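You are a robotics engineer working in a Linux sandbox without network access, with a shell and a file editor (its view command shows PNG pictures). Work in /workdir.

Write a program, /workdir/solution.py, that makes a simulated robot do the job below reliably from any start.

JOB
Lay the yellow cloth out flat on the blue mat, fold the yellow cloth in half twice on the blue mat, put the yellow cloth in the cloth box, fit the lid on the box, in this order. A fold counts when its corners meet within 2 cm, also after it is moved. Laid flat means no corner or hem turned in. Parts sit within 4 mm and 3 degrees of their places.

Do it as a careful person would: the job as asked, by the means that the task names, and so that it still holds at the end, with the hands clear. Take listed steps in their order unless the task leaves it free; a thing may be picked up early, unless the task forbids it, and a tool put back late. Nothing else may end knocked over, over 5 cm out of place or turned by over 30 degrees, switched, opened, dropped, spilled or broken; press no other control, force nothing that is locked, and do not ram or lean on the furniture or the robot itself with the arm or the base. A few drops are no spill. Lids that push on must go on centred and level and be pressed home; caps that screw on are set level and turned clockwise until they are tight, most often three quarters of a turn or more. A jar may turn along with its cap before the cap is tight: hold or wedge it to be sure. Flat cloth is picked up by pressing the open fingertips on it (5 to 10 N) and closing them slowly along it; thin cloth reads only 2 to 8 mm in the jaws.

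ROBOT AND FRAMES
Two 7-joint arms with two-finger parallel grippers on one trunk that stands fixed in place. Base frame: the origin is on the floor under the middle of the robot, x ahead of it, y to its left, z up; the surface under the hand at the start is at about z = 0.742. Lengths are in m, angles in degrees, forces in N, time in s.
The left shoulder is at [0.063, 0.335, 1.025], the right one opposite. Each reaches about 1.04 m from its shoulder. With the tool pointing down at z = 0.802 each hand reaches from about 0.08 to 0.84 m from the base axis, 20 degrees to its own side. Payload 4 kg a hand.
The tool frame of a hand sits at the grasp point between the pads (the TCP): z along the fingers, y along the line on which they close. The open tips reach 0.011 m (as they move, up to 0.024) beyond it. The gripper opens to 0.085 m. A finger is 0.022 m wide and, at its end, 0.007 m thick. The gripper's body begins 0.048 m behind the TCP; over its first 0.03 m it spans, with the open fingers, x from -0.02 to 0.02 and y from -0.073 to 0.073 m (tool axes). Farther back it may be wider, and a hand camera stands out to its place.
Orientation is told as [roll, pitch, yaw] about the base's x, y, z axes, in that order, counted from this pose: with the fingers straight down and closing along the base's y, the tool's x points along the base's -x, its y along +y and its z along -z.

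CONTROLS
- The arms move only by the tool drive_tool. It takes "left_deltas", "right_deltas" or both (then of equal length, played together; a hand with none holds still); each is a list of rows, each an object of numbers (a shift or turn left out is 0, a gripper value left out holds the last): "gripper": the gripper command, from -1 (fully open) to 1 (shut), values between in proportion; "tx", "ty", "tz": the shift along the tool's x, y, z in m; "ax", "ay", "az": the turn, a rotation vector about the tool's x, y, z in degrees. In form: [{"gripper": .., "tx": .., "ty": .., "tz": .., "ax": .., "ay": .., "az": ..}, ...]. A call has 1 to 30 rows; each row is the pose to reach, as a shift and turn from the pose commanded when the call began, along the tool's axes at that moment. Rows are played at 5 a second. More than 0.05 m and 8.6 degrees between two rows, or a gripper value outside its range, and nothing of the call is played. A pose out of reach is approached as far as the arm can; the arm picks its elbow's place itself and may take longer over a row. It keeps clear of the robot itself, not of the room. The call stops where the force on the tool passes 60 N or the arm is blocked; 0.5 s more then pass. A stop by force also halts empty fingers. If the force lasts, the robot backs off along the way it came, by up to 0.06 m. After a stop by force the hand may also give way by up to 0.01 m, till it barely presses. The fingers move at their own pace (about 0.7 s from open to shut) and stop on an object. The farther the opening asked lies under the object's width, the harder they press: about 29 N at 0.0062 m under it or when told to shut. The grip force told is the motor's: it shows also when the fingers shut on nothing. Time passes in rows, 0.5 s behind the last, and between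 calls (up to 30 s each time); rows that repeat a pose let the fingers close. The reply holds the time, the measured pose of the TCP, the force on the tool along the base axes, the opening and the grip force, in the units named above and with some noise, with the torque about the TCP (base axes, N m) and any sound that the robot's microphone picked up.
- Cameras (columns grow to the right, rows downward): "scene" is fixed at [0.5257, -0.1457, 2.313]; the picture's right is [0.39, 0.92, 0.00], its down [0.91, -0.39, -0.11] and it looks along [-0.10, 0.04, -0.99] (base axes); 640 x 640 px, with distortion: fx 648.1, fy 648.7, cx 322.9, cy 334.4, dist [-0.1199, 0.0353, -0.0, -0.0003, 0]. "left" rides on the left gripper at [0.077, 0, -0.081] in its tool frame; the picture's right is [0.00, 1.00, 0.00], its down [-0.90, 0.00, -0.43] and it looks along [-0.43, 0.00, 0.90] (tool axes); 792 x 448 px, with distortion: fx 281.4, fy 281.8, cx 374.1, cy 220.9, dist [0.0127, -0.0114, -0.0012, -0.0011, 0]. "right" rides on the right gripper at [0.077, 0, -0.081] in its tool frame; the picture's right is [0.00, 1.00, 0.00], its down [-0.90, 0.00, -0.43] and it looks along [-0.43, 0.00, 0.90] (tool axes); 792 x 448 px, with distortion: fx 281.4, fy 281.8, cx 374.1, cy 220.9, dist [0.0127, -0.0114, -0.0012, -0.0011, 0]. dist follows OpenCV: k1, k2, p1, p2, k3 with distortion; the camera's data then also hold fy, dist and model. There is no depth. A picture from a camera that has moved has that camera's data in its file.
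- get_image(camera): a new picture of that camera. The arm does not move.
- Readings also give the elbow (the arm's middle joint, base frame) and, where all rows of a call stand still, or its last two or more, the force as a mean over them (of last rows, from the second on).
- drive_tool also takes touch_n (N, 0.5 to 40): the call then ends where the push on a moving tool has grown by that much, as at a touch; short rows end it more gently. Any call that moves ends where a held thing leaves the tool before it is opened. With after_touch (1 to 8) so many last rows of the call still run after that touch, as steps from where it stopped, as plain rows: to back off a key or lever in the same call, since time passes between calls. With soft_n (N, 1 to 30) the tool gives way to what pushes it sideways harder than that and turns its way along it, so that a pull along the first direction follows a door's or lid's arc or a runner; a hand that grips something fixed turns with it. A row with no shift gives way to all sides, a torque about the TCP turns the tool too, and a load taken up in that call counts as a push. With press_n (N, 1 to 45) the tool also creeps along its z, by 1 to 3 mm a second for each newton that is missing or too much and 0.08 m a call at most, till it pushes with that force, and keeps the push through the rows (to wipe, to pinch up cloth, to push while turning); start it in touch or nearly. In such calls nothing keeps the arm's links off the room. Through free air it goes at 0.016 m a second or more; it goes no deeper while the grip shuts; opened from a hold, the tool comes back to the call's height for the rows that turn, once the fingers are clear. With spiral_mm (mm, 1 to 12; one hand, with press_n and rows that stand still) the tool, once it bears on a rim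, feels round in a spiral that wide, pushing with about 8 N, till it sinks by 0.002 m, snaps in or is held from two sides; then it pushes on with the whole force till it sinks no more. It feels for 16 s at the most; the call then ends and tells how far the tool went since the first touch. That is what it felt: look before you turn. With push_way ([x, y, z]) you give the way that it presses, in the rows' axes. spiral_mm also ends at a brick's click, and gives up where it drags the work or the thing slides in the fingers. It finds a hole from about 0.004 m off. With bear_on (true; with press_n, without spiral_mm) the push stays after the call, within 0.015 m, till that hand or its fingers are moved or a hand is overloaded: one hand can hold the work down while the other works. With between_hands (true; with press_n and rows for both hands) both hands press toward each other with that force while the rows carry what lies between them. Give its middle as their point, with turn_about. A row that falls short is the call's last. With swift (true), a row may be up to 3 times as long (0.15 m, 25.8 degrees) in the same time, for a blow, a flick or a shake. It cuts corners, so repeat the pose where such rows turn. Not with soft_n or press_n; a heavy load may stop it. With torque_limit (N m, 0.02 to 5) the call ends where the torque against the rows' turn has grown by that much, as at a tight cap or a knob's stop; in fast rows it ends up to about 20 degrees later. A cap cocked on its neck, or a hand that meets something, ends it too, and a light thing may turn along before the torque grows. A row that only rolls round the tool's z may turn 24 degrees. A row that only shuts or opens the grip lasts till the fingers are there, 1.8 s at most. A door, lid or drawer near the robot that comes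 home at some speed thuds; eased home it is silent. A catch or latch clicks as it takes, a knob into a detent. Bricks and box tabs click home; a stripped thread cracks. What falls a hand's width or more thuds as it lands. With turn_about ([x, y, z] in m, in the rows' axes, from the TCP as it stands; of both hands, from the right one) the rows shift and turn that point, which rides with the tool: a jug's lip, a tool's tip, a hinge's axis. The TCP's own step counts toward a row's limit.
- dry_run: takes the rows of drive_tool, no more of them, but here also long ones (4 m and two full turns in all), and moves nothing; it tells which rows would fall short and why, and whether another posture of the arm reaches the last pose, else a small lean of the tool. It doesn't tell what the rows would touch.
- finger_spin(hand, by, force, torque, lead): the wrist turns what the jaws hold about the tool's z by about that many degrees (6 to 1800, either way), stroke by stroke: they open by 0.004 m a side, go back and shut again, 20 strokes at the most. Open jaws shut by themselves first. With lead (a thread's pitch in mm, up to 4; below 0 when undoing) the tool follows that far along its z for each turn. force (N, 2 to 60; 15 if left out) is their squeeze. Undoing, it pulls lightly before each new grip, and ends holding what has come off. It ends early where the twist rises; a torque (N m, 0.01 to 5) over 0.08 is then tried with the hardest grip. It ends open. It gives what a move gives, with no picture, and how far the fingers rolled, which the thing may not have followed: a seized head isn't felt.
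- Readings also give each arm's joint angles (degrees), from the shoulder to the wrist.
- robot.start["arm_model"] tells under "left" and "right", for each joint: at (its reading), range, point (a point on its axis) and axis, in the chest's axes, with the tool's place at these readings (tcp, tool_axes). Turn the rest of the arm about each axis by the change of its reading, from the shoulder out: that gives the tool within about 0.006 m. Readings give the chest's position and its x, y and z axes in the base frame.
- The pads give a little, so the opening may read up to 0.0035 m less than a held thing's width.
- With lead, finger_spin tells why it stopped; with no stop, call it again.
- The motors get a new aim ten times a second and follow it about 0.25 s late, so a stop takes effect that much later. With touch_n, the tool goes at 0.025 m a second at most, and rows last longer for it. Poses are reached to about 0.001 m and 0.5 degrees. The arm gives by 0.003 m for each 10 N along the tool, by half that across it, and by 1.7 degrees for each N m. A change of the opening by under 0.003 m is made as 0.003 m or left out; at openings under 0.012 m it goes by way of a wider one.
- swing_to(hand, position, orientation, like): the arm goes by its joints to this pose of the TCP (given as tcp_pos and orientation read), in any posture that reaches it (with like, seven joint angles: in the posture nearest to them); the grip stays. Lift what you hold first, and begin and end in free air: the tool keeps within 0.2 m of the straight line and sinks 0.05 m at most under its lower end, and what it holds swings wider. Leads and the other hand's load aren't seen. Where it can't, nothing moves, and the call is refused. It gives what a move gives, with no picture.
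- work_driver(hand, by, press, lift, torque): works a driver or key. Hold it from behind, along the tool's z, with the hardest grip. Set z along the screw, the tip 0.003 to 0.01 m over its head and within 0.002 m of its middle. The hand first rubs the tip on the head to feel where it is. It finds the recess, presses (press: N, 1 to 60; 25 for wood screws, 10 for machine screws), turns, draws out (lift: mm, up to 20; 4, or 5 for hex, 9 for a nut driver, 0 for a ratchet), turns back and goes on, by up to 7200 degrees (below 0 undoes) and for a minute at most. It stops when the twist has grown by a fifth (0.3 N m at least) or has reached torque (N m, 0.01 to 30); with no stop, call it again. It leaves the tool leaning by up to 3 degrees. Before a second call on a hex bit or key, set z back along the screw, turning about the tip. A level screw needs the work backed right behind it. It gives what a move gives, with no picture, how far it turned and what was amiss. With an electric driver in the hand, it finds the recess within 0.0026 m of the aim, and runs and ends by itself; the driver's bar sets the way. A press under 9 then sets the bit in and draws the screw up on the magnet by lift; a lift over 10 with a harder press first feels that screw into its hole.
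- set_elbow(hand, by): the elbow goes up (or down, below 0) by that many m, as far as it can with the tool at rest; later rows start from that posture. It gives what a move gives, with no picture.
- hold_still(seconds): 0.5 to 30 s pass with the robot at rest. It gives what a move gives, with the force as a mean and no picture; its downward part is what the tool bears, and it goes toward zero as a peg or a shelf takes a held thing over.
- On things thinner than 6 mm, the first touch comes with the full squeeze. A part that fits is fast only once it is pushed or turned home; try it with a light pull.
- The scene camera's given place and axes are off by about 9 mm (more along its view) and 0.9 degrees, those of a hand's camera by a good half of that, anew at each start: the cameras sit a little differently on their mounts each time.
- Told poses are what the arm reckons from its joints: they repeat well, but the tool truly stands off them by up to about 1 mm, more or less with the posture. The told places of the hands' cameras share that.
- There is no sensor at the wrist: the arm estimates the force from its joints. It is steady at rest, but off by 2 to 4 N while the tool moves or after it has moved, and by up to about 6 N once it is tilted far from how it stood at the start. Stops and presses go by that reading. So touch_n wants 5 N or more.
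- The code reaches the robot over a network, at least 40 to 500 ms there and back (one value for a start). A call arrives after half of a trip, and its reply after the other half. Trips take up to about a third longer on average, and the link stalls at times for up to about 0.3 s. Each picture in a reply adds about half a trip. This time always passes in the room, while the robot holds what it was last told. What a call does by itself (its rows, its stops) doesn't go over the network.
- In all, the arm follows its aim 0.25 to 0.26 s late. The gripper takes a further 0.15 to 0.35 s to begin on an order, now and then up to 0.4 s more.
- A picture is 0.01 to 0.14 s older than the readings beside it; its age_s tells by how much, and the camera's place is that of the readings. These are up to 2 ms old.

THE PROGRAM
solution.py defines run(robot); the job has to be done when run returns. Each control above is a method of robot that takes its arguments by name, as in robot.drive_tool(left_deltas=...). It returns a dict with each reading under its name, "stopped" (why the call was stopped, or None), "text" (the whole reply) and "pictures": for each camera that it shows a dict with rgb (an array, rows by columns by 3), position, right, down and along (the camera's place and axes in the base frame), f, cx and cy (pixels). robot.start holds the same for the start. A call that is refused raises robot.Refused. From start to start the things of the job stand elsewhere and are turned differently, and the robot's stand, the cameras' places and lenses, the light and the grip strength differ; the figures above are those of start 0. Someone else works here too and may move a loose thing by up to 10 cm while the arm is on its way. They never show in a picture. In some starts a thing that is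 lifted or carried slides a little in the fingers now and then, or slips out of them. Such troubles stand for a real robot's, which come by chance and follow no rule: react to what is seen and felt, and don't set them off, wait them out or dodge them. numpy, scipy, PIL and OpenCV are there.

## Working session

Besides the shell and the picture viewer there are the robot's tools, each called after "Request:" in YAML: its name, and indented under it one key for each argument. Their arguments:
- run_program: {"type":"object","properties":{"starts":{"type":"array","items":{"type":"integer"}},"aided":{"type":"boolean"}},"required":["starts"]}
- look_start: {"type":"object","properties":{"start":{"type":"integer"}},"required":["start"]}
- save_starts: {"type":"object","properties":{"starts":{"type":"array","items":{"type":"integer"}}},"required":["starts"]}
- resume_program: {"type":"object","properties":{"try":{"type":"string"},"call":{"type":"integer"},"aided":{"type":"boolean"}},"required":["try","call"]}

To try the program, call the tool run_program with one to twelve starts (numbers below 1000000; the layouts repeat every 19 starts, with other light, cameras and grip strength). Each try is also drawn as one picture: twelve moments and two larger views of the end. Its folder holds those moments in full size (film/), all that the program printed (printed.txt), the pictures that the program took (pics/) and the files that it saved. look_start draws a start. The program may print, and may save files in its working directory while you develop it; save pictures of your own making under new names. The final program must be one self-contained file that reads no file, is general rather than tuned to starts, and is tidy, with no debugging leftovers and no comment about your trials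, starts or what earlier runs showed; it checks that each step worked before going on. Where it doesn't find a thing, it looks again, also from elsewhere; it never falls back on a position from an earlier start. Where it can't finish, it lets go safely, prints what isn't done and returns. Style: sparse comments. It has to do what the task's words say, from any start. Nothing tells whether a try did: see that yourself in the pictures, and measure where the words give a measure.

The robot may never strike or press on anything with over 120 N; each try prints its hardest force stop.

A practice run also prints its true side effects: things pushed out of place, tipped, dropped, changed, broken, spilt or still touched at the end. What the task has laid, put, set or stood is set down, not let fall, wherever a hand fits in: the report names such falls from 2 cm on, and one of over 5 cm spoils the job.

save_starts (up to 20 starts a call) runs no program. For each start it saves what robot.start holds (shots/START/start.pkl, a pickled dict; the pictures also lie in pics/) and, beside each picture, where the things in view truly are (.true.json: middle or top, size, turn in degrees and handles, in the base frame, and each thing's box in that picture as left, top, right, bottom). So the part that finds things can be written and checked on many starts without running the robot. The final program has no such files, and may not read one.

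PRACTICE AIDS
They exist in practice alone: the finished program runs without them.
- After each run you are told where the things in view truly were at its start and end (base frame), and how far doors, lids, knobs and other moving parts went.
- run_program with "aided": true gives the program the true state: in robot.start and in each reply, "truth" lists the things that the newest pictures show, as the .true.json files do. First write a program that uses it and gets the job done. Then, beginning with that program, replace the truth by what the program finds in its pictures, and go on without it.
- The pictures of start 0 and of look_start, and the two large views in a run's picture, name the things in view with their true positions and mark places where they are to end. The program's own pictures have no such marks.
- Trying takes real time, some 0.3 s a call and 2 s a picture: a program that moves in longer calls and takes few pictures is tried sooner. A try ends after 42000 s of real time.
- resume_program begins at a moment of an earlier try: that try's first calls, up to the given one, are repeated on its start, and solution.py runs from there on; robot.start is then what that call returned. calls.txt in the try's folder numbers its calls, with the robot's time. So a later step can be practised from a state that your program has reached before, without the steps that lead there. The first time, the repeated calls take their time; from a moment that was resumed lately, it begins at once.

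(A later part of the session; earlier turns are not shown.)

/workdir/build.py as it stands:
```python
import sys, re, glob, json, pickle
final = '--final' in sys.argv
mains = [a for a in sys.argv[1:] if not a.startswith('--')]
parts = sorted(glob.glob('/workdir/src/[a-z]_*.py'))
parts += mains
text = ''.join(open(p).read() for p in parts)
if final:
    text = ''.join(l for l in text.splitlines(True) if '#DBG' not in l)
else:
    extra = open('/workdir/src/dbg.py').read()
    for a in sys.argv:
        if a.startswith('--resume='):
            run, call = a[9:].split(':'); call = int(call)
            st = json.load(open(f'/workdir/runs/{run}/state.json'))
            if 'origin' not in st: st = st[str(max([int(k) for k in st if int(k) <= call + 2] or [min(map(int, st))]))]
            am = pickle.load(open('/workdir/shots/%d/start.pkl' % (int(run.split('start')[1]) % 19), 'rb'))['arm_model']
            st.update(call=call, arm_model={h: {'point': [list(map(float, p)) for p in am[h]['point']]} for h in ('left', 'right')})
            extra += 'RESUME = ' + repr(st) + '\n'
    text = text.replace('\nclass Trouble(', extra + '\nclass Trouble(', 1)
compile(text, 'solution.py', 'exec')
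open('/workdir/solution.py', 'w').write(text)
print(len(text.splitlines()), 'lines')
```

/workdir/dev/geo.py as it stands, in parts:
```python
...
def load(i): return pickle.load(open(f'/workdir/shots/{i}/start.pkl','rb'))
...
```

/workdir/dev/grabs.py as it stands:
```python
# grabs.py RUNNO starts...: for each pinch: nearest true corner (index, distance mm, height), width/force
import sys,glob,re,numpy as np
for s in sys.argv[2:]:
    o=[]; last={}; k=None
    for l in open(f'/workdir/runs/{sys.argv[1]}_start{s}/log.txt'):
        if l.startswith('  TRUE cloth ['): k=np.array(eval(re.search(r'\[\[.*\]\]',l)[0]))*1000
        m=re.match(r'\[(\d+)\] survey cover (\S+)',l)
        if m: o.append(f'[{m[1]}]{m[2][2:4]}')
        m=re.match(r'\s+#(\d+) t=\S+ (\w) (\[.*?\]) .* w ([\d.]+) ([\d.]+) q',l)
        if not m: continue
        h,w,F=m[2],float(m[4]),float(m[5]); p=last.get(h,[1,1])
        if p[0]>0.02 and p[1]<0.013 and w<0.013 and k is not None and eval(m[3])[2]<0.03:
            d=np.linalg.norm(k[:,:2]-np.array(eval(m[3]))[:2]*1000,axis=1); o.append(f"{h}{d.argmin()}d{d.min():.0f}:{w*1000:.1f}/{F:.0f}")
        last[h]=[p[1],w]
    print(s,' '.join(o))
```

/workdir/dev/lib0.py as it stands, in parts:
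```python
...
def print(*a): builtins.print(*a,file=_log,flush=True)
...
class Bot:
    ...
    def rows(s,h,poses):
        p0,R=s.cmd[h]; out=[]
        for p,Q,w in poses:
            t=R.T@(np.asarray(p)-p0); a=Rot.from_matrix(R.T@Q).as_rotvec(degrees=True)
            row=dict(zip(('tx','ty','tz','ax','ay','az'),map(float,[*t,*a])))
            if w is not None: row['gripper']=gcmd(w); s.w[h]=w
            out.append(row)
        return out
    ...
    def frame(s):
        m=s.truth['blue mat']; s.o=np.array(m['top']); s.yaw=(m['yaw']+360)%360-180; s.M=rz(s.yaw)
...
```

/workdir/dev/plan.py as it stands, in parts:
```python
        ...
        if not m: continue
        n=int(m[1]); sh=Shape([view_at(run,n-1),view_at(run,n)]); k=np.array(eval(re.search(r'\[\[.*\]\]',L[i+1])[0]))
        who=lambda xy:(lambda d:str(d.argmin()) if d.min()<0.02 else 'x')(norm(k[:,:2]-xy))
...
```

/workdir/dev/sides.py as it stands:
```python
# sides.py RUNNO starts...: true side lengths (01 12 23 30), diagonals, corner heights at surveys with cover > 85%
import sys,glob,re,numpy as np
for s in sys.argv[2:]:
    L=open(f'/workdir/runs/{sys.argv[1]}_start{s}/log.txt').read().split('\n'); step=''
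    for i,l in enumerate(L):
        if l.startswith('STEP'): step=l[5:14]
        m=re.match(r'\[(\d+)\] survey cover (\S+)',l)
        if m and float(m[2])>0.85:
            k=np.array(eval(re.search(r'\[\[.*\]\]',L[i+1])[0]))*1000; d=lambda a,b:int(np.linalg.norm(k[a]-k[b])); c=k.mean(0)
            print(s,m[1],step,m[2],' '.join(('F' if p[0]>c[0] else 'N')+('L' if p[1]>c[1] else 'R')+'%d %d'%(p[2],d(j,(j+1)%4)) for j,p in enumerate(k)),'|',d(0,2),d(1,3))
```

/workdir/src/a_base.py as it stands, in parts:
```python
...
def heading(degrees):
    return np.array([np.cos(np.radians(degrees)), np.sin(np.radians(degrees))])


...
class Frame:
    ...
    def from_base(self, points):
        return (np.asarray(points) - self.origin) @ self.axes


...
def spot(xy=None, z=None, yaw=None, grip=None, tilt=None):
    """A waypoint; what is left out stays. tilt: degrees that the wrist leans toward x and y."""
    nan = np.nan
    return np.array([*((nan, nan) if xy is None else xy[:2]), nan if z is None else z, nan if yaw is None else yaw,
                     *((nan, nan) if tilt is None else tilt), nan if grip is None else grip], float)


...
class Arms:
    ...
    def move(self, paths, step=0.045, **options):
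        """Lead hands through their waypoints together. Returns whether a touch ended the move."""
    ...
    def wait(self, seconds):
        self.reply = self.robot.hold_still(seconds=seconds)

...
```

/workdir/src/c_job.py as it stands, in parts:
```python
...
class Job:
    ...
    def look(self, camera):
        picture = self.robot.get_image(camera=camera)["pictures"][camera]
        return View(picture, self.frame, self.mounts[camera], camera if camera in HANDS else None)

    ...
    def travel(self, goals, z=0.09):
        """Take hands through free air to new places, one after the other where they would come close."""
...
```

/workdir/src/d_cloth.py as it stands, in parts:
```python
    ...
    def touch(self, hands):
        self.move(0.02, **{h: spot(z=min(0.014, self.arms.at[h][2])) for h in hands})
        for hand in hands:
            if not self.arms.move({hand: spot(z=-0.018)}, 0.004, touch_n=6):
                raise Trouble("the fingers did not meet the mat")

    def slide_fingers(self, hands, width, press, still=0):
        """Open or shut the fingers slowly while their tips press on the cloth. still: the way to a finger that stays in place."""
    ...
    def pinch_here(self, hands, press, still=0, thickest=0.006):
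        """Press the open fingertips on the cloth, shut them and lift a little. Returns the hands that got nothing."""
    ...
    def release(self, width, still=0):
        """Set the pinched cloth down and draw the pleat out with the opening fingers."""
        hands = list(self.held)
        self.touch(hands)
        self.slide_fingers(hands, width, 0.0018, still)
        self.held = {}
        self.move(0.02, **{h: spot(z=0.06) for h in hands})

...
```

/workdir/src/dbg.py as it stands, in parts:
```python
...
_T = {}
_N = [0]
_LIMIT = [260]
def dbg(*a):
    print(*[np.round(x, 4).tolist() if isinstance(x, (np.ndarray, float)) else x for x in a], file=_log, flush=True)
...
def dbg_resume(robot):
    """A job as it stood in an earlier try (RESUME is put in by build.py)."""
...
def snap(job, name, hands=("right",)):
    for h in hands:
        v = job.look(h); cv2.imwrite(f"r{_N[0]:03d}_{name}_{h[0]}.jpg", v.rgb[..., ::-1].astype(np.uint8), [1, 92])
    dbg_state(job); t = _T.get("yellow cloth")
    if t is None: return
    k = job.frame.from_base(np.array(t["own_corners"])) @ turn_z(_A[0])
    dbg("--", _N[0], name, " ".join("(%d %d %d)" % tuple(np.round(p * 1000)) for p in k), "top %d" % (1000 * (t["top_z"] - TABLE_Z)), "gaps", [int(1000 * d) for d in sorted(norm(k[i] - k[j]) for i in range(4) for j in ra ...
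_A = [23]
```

View /tmp/a.png

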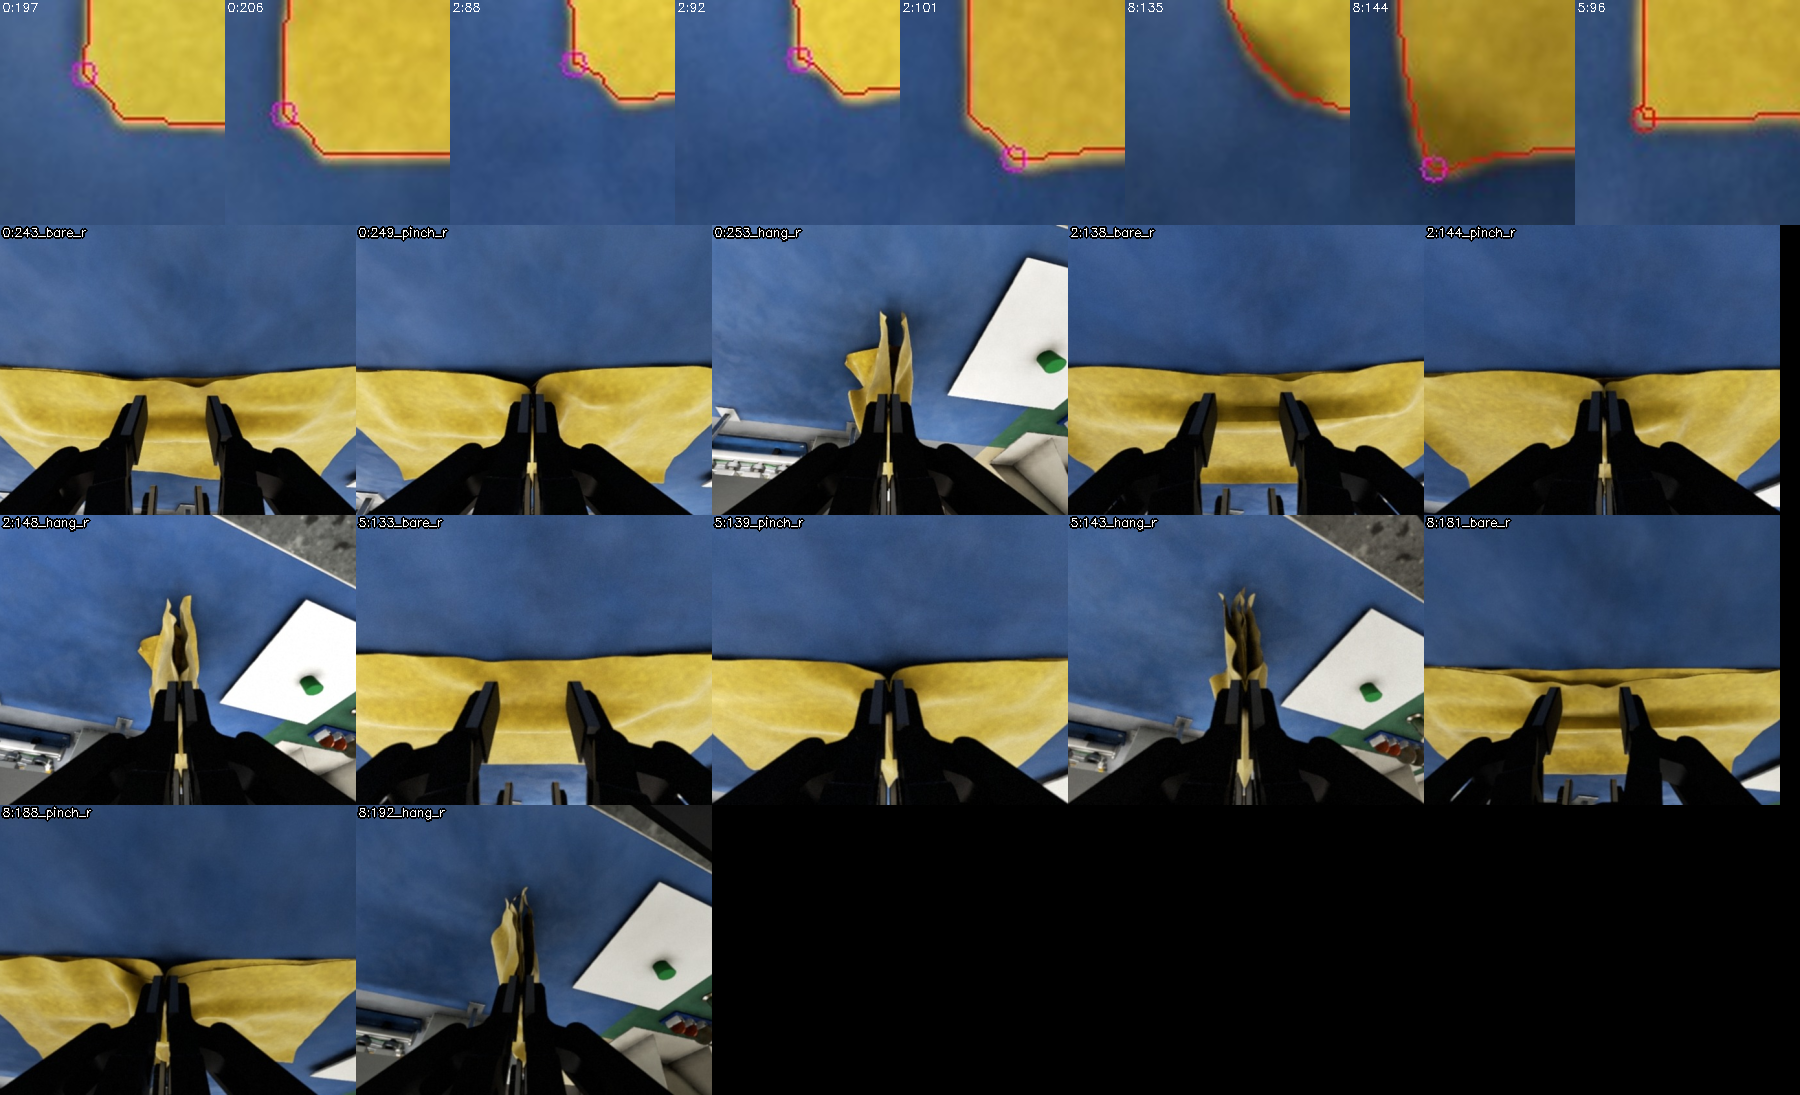

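```bash
cd /workdir && python3 dev/sides.py 034 0 2 4 6 8 9 12 18 | cut -c1-100; python3 dev/grabs.py 034 2 4 6 | cut -c1-600; cat shots/2/pics/000_scene.true.json | python3 -c "import json,sys; d=json.load(sys.stdin); d=d if isinstance(d,list) else d.get('things',d); print([t for t in d if 'cloth' in t['name']][0])"
```

```text
0 101 edge -1 0.945 NR2 347 FR1 353 FL1 298 NL5 353 | 458 495
0 124 edge 1 0.970 NR1 337 FR1 351 FL1 333 NL2 356 | 481 492
0 144 edge -1 0.998 NR1 348 FR1 354 FL1 350 NL1 353 | 494 499
2 193 edge 1 0.971 NR1 340 FR18 343 FL1 342 NL0 327 | 493 463
2 213 edge -1 0.955 NR1 314 FR10 319 FL1 346 NL1 352 | 499 439
2 234 edge 1 1.013 NR1 335 FR12 335 FL1 338 NL0 341 | 500 453
2 255 edge 1 0.995 NR1 338 FR12 337 FL1 342 NL1 339 | 504 454
2 275 edge -1 0.960 NR1 328 FR11 344 FL1 316 NL1 345 | 481 461
4 92 edge 1 0.923 NL4 332 NR5 283 FR1 354 FL1 350 | 478 453
4 112 edge -1 0.935 NL9 329 NR1 270 FR1 354 FL1 347 | 456 460
4 133 edge 1 0.977 NL1 342 NR1 327 FR1 354 FL1 336 | 485 475
4 232 open 0.878 NL2 296 NR5 284 FR1 346 FL1 330 | 477 406
4 252 edge -1 0.934 NL4 332 NR1 299 FR1 343 FL1 313 | 472 439
4 272 edge -1 0.855 NL1 331 NR1 229 FR1 353 FL3 244 | 428 402
4 293 edge 1 0.963 NL1 342 NR1 305 FR1 351 FL1 321 | 479 454
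6 222 edge -1 0.919 NL3 319 NR1 280 FR16 299 FL1 337 | 464 407
6 242 edge -1 0.900 NL3 312 NR1 294 FR4 325 FL1 319 | 483 397
6 296 edge -1 0.967 NL3 319 NR5 318 FR1 330 FL7 303 | 498 394
6 316 edge -1 0.912 NL3 330 NR1 333 FR1 320 FL9 285 | 496 394
6 337 edge 1 1.007 NL2 340 NR1 334 FR2 330 FL1 334 | 503 441
6 358 edge 1 1.007 NL2 338 NR1 337 FR3 332 FL1 327 | 499 442
6 378 edge -1 0.928 NL2 338 NR1 330 FR1 325 FL8 269 | 495 389
6 412 open 1.004 NL2 345 NR1 342 FR5 322 FL0 331 | 502 444
8 116 edge 1 0.906 FL4 324 NL1 347 NR1 339 FR2 341 | 473 482
8 125 stretch 0.945 FL4 339 NL1 342 NR1 352 FR2 354 | 502 478
8 135 stretch 0.945 FL4 339 NL1 342 NR1 352 FR2 354 | 502 478
8 155 edge -1 0.950 FL2 289 NL1 337 NR1 328 FR1 348 | 481 439
8 185 edge 1 0.897 FL2 248 NL1 342 NR1 322 FR1 355 | 478 417
8 218 open 0.960 FL3 344 NL1 334 NR1 316 FR1 298 | 482 429
8 239 edge 1 0.921 FL4 332 NL1 342 NR5 333 FR7 341 | 477 476
8 259 edge -1 1.006 FL2 353 NL1 352 NR1 347 FR4 353 | 496 497
8 369 open 0.922 FR1 338 FL1 343 NL1 241 NR0 299 | 485 359
8 389 edge -1 0.999 FR1 354 FL2 353 NL1 317 NR1 327 | 494 460
8 409 edge -1 0.990 FR1 351 FL1 352 NL1 329 NR10 338 | 492 476
9 389 open 0.959 NR1 352 FR1 346 FL1 333 NL1 335 | 485 480
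9 409 edge 1 0.996 NR1 353 FR1 346 FL1 344 NL3 344 | 490 490
12 92 edge 1 0.946 NR1 351 FR1 346 FL1 345 NL6 344 | 489 490
12 101 stretch 0.969 NR2 354 FR1 354 FL1 352 NL7 345 | 504 489
12 110 stretch 0.986 NR2 356 FR1 358 FL1 356 NL8 349 | 502 500
12 131 edge 1 1.012 NR1 351 FR1 358 FL1 355 NL5 355 | 500 502
12 300 edge -1 0.940 NR7 346 FR1 318 FL1 348 NL8 352 | 486 478
12 309 stretch 0.968 NR7 353 FR1 335 FL1 352 NL7 354 | 486 500
12 318 stretch 0.994 NR3 354 FR1 345 FL5 352 NL7 357 | 505 490
12 420 edge -1 0.983 FL1 358 FR5 344 NR9 338 NL1 346 | 495 485
18 92 edge 1 0.976 NL1 349 NR1 353 FR1 351 FL8 341 | 495 490
18 112 edge -1 0.956 NL1 356 NR1 319 FR1 346 FL1 343 | 476 488
18 133 edge 1 0.941 NL1 316 NR1 336 FR1 352 FL1 352 | 497 461
18 142 stretch 0.911 NL1 332 NR8 340 FR1 348 FL1 344 | 476 487
18 210 open 0.895 FL1 239 FR1 307 NR6 343 NL9 266 | 435 373
18 231 edge 1 0.964 FL1 317 FR1 315 NR3 347 NL1 345 | 492 442
18 252 edge 1 0.973 FL1 318 FR1 313 NR1 347 NL1 349 | 490 446
18 272 edge -1 0.943 FL1 342 FR2 264 NR1 355 NL1 354 | 504 420
2 [38]25 l3d40:2.1/33 r0d121:1.6/33 [71]55 l3d54:2.3/33 r1d89:0.7/0 [105]43 l3d50:2.3/13 r0d60:2.8/15 [139]62 l2d43:2.1/33 r1d62:2.1/32 [172]76 l3d41:2.1/33 r0d42:2.1/33 [193]97 l2d43:2.1/32 r1d29:1.6/33 [213]95 l3d43:2.1/33 r0d41:2.1/33 [234]01 l3d36:2.1/33 r0d41:2.1/33 [255]99 l2d38:2.1/33 r1d30:2.1/33 [275]96 l0d40:2.1/33 [296]34 l0d37:2.3/13 r3d93:2.1/33 [330]60 l0d17:2.1/33 r1d38:2.8/10 [364]65 l0d17:2.1/33 r1d75:2.3/33 [398]67 l2d35:2.1/33 r0d53:2.1/34
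4 [38]26 l3d42:2.0/28 r2d56:2.4/29 [71]81 l0d42:2.4/7 r1d15:2.4/6 [92]92 l3d41:2.4/4 r2d36:2.0/29 [112]93 l0d40:2.0/29 r1d20:2.0/29 [133]97 l0d167:2.0/26 r1d149:2.0/29 [150]53 l3d122:4.8/4 r1d113:0.0/22 r1d114:2.0/7 [177]48 l0d42:2.0/29 r1d35:2.4/29 [198]55 l0d40:2.0/30 r1d29:3.2/8 [232]87 l3d44:2.4/3 r2d42:2.4/7 [252]93 l3d35:2.0/29 r2d42:2.0/29 [272]85 l0d38:2.0/29 r1d28:2.0/29 [293]96 l2d40:2.0/29 r1d31:1.5/29
6 [38]28 l3d30:2.0/30 r0d68:1.6/4 [68]16 l3d66:2.4/30 r1d17:5.6/4 [102]36 l1d21:2.0/30 r1d42:4.4/5 [135]37 l2d44:2.0/29 r3d120:2.0/30 [168]62 l0d40:2.0/11 r1d52:2.0/30 [202]75 l3d38:2.0/30 r2d46:2.4/9 [222]91 l3d28:2.0/30 r2d45:2.0/30 [242]90 l0d39:2.0/30 r1d35:2.0/30 [276]80 l3d36:2.0/30 r2d42:2.0/29 [296]96 l3d31:2.0/30 r2d41:2.0/30 [316]91 l0d39:2.0/29 r1d29:2.0/30 [337]00 l0d42:2.0/30 r1d28:2.0/30 [358]00 l3d40:2.0/29 r2d43:2.0/30 [378]92 l0d38:2.0/30 r1d5:1.6/30 [412]00
{'name': 'yellow cloth', 'centre': [0.472, -0.063, 0.759], 'corners': [[0.461, -0.152, 0.757], [0.599, -0.085, 0.744], [0.536, 0.07, 0.743], [0.373, -0.042, 0.761]], 'top_z': 0.803, 'own_corners': [[0.447, -0.051, 0.743], [0.395, -0.132, 0.749], [0.512, -0.124, 0.743], [0.536, 0.07, 0.743]], 'lies_open': 0.26, 'box': [238, 313, 342, 415]}
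```

```bash
cd /workdir && cat > dev/corner.py <<'EOF'
# corner.py RUN start:index[:from:to] ... : crops round one true corner at every survey
import sys,glob,re,cv2,numpy as np,os
R=int(os.environ.get('R',45)); S=int(os.environ.get('S',150)); rows=[]
for a in sys.argv[1:]:
    if ':' not in a: run=a; continue
    s,k,lo,hi=(list(map(int,a.split(':')))+[0,9999][len(a.split(':'))-2:])
    L=open(f'/workdir/runs/{run}_start{s}/log.txt').read().split('\n'); T=[]
    for i,l in enumerate(L):
        m=re.match(r'\[(\d+)\] (survey1?) cover',l)
        if not m or not lo<=int(m[1])<=hi or 'TRUE' not in L[i+1]: continue
        x,y,z=eval(re.search(r'\[\[.*\]\]',L[i+1])[0])[k]
        im=cv2.imread(f'/workdir/runs/{run}_start{s}/m{int(m[1]):03d}_{m[2]}.jpg'); v=0 if y>0.04 else 1
        im=np.pad(im[:,660*v:660*v+660],((R+50,R+50),(R+50,R+50),(0,0))); r,q=int((x+0.3)*1000)+R+50,int((y+0.3)*1000)+R+50
        t=cv2.resize(im[r-R:r+R,q-R:q+R],(S,S),interpolation=cv2.INTER_CUBIC); cv2.circle(t,(S//2,S//2),2,(0,0,0),-1)
        cv2.putText(t,f'{run}:{s}:{m[1]} z{int(z*1000)}',(2,11),0,0.36,(255,255,255),1); T.append(t)
    rows+=T[:int(os.environ.get('N',12))]
n=1800//S; rows+=[rows[0]*0]*(-len(rows)%n)
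cv2.imwrite('/tmp/a.png',np.vstack([np.hstack(rows[i:i+n]) for i in range(0,len(rows),n)]))
EOF
python3 dev/corner.py 035 0:1:50:210 2:1:60:90 034 2:1:50:260 4:1:50:135 6:1:200:380 035 3:1:50:60 5:1:50:75 6:1:50:60 7:1:50:60 9:1:50:60 10:1:50:60 12:1:50:60 14:1:50:60 16:1:50:60
```

```text
(no output)
```

View /tmp/a.png

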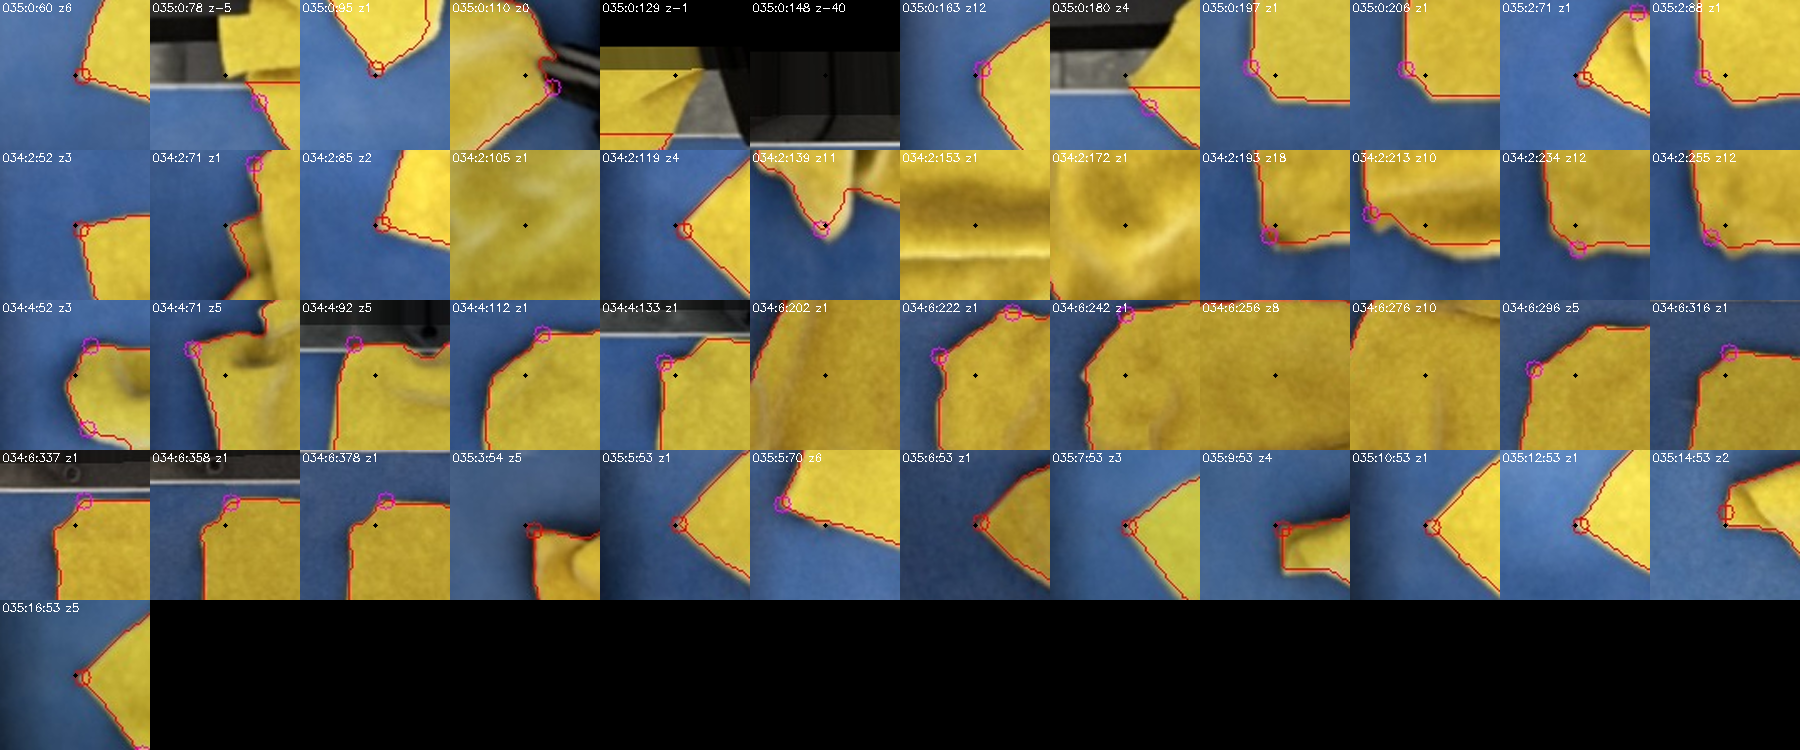

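```bash
cd /workdir && cat > dev/x14.py <<'EOF'

def run(robot):
    job = dbg_resume(robot); arms = job.arms; _LIMIT[0] = _N[0] + 150; _A[0] = 0
    try:
        job.look("right")
        c = job.frame.from_base(np.array(_T["yellow cloth"]["own_corners"]))[1, :2]
        inward = heading(135)
        def side(name):
            job.move(right=[spot(z=0.04), spot(c + 0.035 * heading(45), 0.035, 45, 0.085, -30 * heading(45))])
            snap(job, name)
            job.move(right=spot(c, 0.04, 45, 0, (0, 0)))
        job.travel({"right": spot(c, 0.06, 10, 0.085, (0, 0))})
        def side(name):
            job.move(right=[spot(z=0.04), spot(c + 0.02 * heading(-135), 0.03, -135, 0.085, -32 * heading(-135))])
            snap(job, name)
            job.move(right=spot(c, 0.04, -135, 0, (0, 0)))
        side("a")
        job.move(0.003, right=[spot(c - 0.003 * inward, 0.016), spot(c, 0.009), spot(c + 0.008 * inward, 0.006), spot(c + 0.014 * inward, 0.002), spot(c + 0.02 * inward, -0.001), spot(c + 0.03 * inward, -0.001)])
        side("b")
        arms.wait(10)
        side("c")
        job.move(0.005, right=[spot(c + 0.06 * inward, 0.02), spot(z=0.0025), spot(c - 0.01 * inward)])
        side("d")
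    except Exception:
        dbg(_tb.format_exc()); print(_tb.format_exc()[-60:])
EOF
python3 build.py dev/x14.py --resume=035_start2:92
```

```text
1485 lines
```

Request:
resume_program:
  try: "035_start2"
  call: 92
  aided: true

```text
start 2: the program ran to its end; ended at 189 s after 18 calls; force stops 0; side effects: none; picture: runs/036_start2/film.png
truly, at the start (base frame, m): yellow cloth middle [0.472, -0.063, 0.759], its own corners [[0.447, -0.051, 0.743], [0.395, -0.132, 0.749], [0.512, -0.124, 0.743], [0.536, 0.07, 0.743]], 26% lying open; blue mat top [0.538, -0.014, 0.742], turned 179.0 degrees; cloth box top [0.487, -0.358, 0.746], turned -91.0 degrees; box lid middle [0.523, 0.3, 0.761], turned -30.0 degrees; cloth box middle [0.487, -0.358, 0.764], turned -91.0 degrees
truly, at the end (base frame, m): yellow cloth middle [0.362, 0.033, 0.719], its own corners [[0.497, 0.225, 0.743], [0.513, -0.114, 0.743], [0.243, -0.122, 0.645], [0.252, 0.152, 0.61]], 64% lying open; blue mat top [0.538, -0.014, 0.742], turned 179.0 degrees; cloth box top [0.487, -0.358, 0.746], turned -91.0 degrees; box lid middle [0.465, 0.418, 0.761], turned -1.0 degrees; cloth box middle [0.487, -0.358, 0.764], turned -91.0 degrees
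```

```bash
cd /workdir; grep -e "^--" -e Error runs/036_start2/log.txt; cat > dev/snaps.py <<'EOF'
# snaps.py RUN [x0 x1 y0 y1 scale]: crops of all raw snaps
import sys,glob,cv2,numpy as np,os
x0,x1,y0,y1,k=map(float,sys.argv[2:7]) if len(sys.argv)>2 else (270,490,130,330,2)
T=[]
for f in sorted(glob.glob(f'/workdir/runs/{sys.argv[1]}/r*'+os.environ.get('PAT','')+'*.jpg')):
    t=cv2.resize(cv2.imread(f)[int(y0):int(y1),int(x0):int(x1)],None,fx=k,fy=k,interpolation=cv2.INTER_CUBIC if k>1 else cv2.INTER_AREA); cv2.putText(t,f.split('/')[-2].split('start')[1]+':'+os.path.basename(f)[1:-4],(2,11),0,0.4,(255,255,255),1); T.append(t)
n=min(len(T),1900//T[0].shape[1]); T+=[T[0]*0]*(-len(T)%n)
cv2.imwrite('/tmp/a.png',np.vstack([np.hstack(T[i:i+n]) for i in range(0,len(T),n)]))
EOF
python3 dev/snaps.py 036_start2
```

```text
-- 96 a (-45 237 1) (-22 -101 1) (-294 -112 -97) (-290 161 -132) top 15 gaps []
-- 100 b (-45 237 1) (-25 -103 1) (-294 -113 -97) (-289 161 -132) top 15 gaps []
-- 104 c (-45 237 1) (-25 -103 1) (-294 -113 -97) (-289 161 -132) top 15 gaps []
-- 109 d (-45 237 1) (-24 -101 1) (-294 -113 -97) (-289 161 -132) top 15 gaps []
```

View /tmp/a.png

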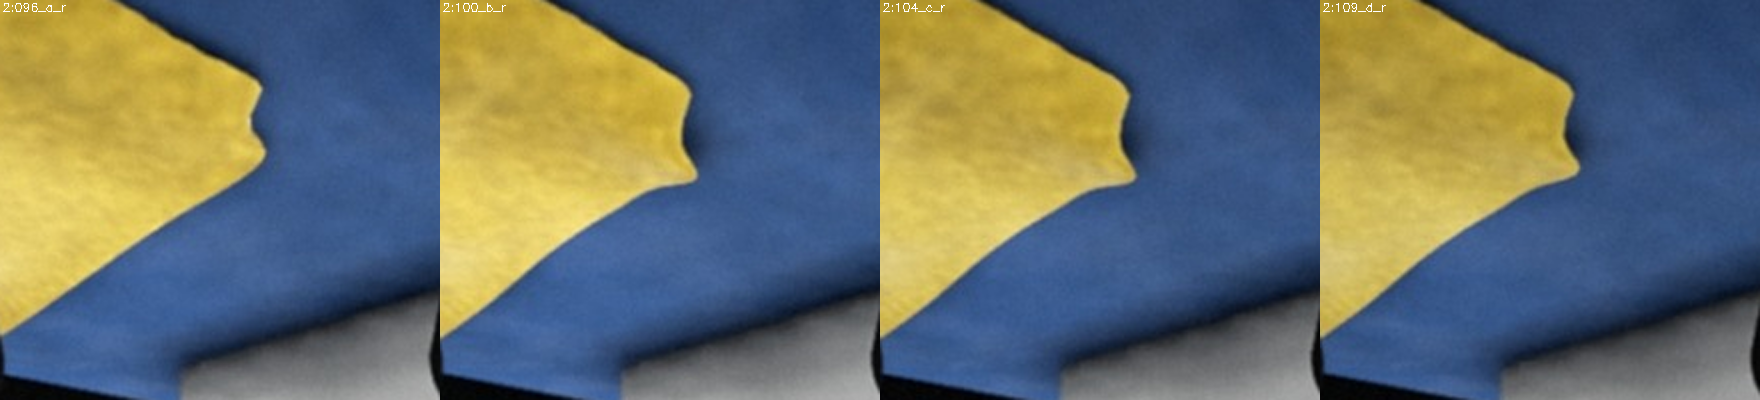

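```bash
cd /workdir && cat > dev/x14.py <<'EOF'

def run(robot):
    job = dbg_resume(robot); arms = job.arms; _LIMIT[0] = _N[0] + 150; _A[0] = 0
    try:
        job.look("right")
        K = lambda: job.frame.from_base(np.array(_T["yellow cloth"]["own_corners"]))
        c = K()[1, :2]
        inward = heading(135)
        job.travel({"right": spot(c, 0.06, -225, 0.085, (0, 0))})
        def side(name):
            job.move(right=[spot(z=0.04), spot(c + 0.025 * inward, 0.02, -225, 0.085, -32 * inward)])
            snap(job, name)
            job.move(right=spot(c, 0.04, None, None, (0, 0)))
        side("a")
        # pinch across the diagonal at the tent
        job.move(right=spot(c + 0.008 * inward, 0.02, -225, 0.03))
        job.touch(["right"]); job.slide_fingers(["right"], 0.004, 0.001)
        job.move(0.01, right=[spot(), spot(z=0.025), spot()]); snap(job, "b0")
        job.move(0.01, right=[spot(grip=0.04), spot(), spot()])
        side("b")
        c = K()[1, :2]
        # pinch further in and shake
        job.move(right=spot(c + 0.045 * inward, 0.02, -135, 0.041))
        job.pinch_here(["right"], 0.0025)
        job.move(0.02, right=spot(c + 0.07 * inward, 0.09)); snap(job, "c0")
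        job.move(0.046, right=[spot(c + (0.07 + 0.02 * k) * inward, 0.09) for k in (1, -1, 1, -1, 0)]); snap(job, "c1")
        job.move(0.01, right=[spot(c + 0.02 * inward, 0.06), spot(c + 0.045 * inward, 0.012)])
        job.release(0.06)
        side("c")
    except Exception:
        dbg(_tb.format_exc()); print(_tb.format_exc()[-60:])
EOF
python3 build.py dev/x14.py --resume=035_start2:92
```

```text
1491 lines
```

Request:
resume_program:
  try: "035_start2"
  call: 92
  aided: true

```text
start 2: the program ran to its end; ended at 200 s after 33 calls; force stops 0; side effects: none; picture: runs/037_start2/film.png
truly, at the start (base frame, m): yellow cloth middle [0.472, -0.063, 0.759], its own corners [[0.447, -0.051, 0.743], [0.395, -0.132, 0.749], [0.512, -0.124, 0.743], [0.536, 0.07, 0.743]], 26% lying open; blue mat top [0.538, -0.014, 0.742], turned 179.0 degrees; cloth box top [0.487, -0.358, 0.746], turned -91.0 degrees; box lid middle [0.523, 0.3, 0.761], turned -30.0 degrees; cloth box middle [0.487, -0.358, 0.764], turned -91.0 degrees
truly, at the end (base frame, m): yellow cloth middle [0.38, -0.002, 0.729], its own corners [[0.522, 0.186, 0.743], [0.525, -0.122, 0.75], [0.238, -0.148, 0.691], [0.244, 0.11, 0.641]], 68% lying open; blue mat top [0.538, -0.014, 0.742], turned 179.0 degrees; cloth box top [0.487, -0.358, 0.746], turned -91.0 degrees; box lid middle [0.465, 0.418, 0.761], turned -1.0 degrees; cloth box middle [0.487, -0.358, 0.764], turned -91.0 degrees
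```

```bash
cd /workdir; grep -e "^--" -e Error -e GRIP runs/037_start2/log.txt; python3 dev/snaps.py 037_start2 270 490 150 350 2
```

```text
-- 97 a (-45 237 1) (-22 -101 1) (-294 -112 -97) (-290 161 -132) top 15 gaps []
-- 104 b0 (-44 234 1) (-21 -102 1) (-298 -116 -91) (-292 158 -131) top 15 gaps []
-- 107 b (-44 234 1) (-21 -102 1) (-298 -116 -91) (-292 158 -131) top 15 gaps []
GRIP 0 r:2.1/33
-- 115 c0 (-37 221 1) (-68 -51 56) (-302 -123 -72) (-295 142 -121) top 107 gaps []
-- 117 c1 (-32 208 1) (-63 -52 55) (-300 -123 -67) (-292 137 -119) top 105 gaps []
-- 124 c (-19 199 1) (-12 -109 8) (-298 -139 -51) (-296 119 -101) top 18 gaps []
```

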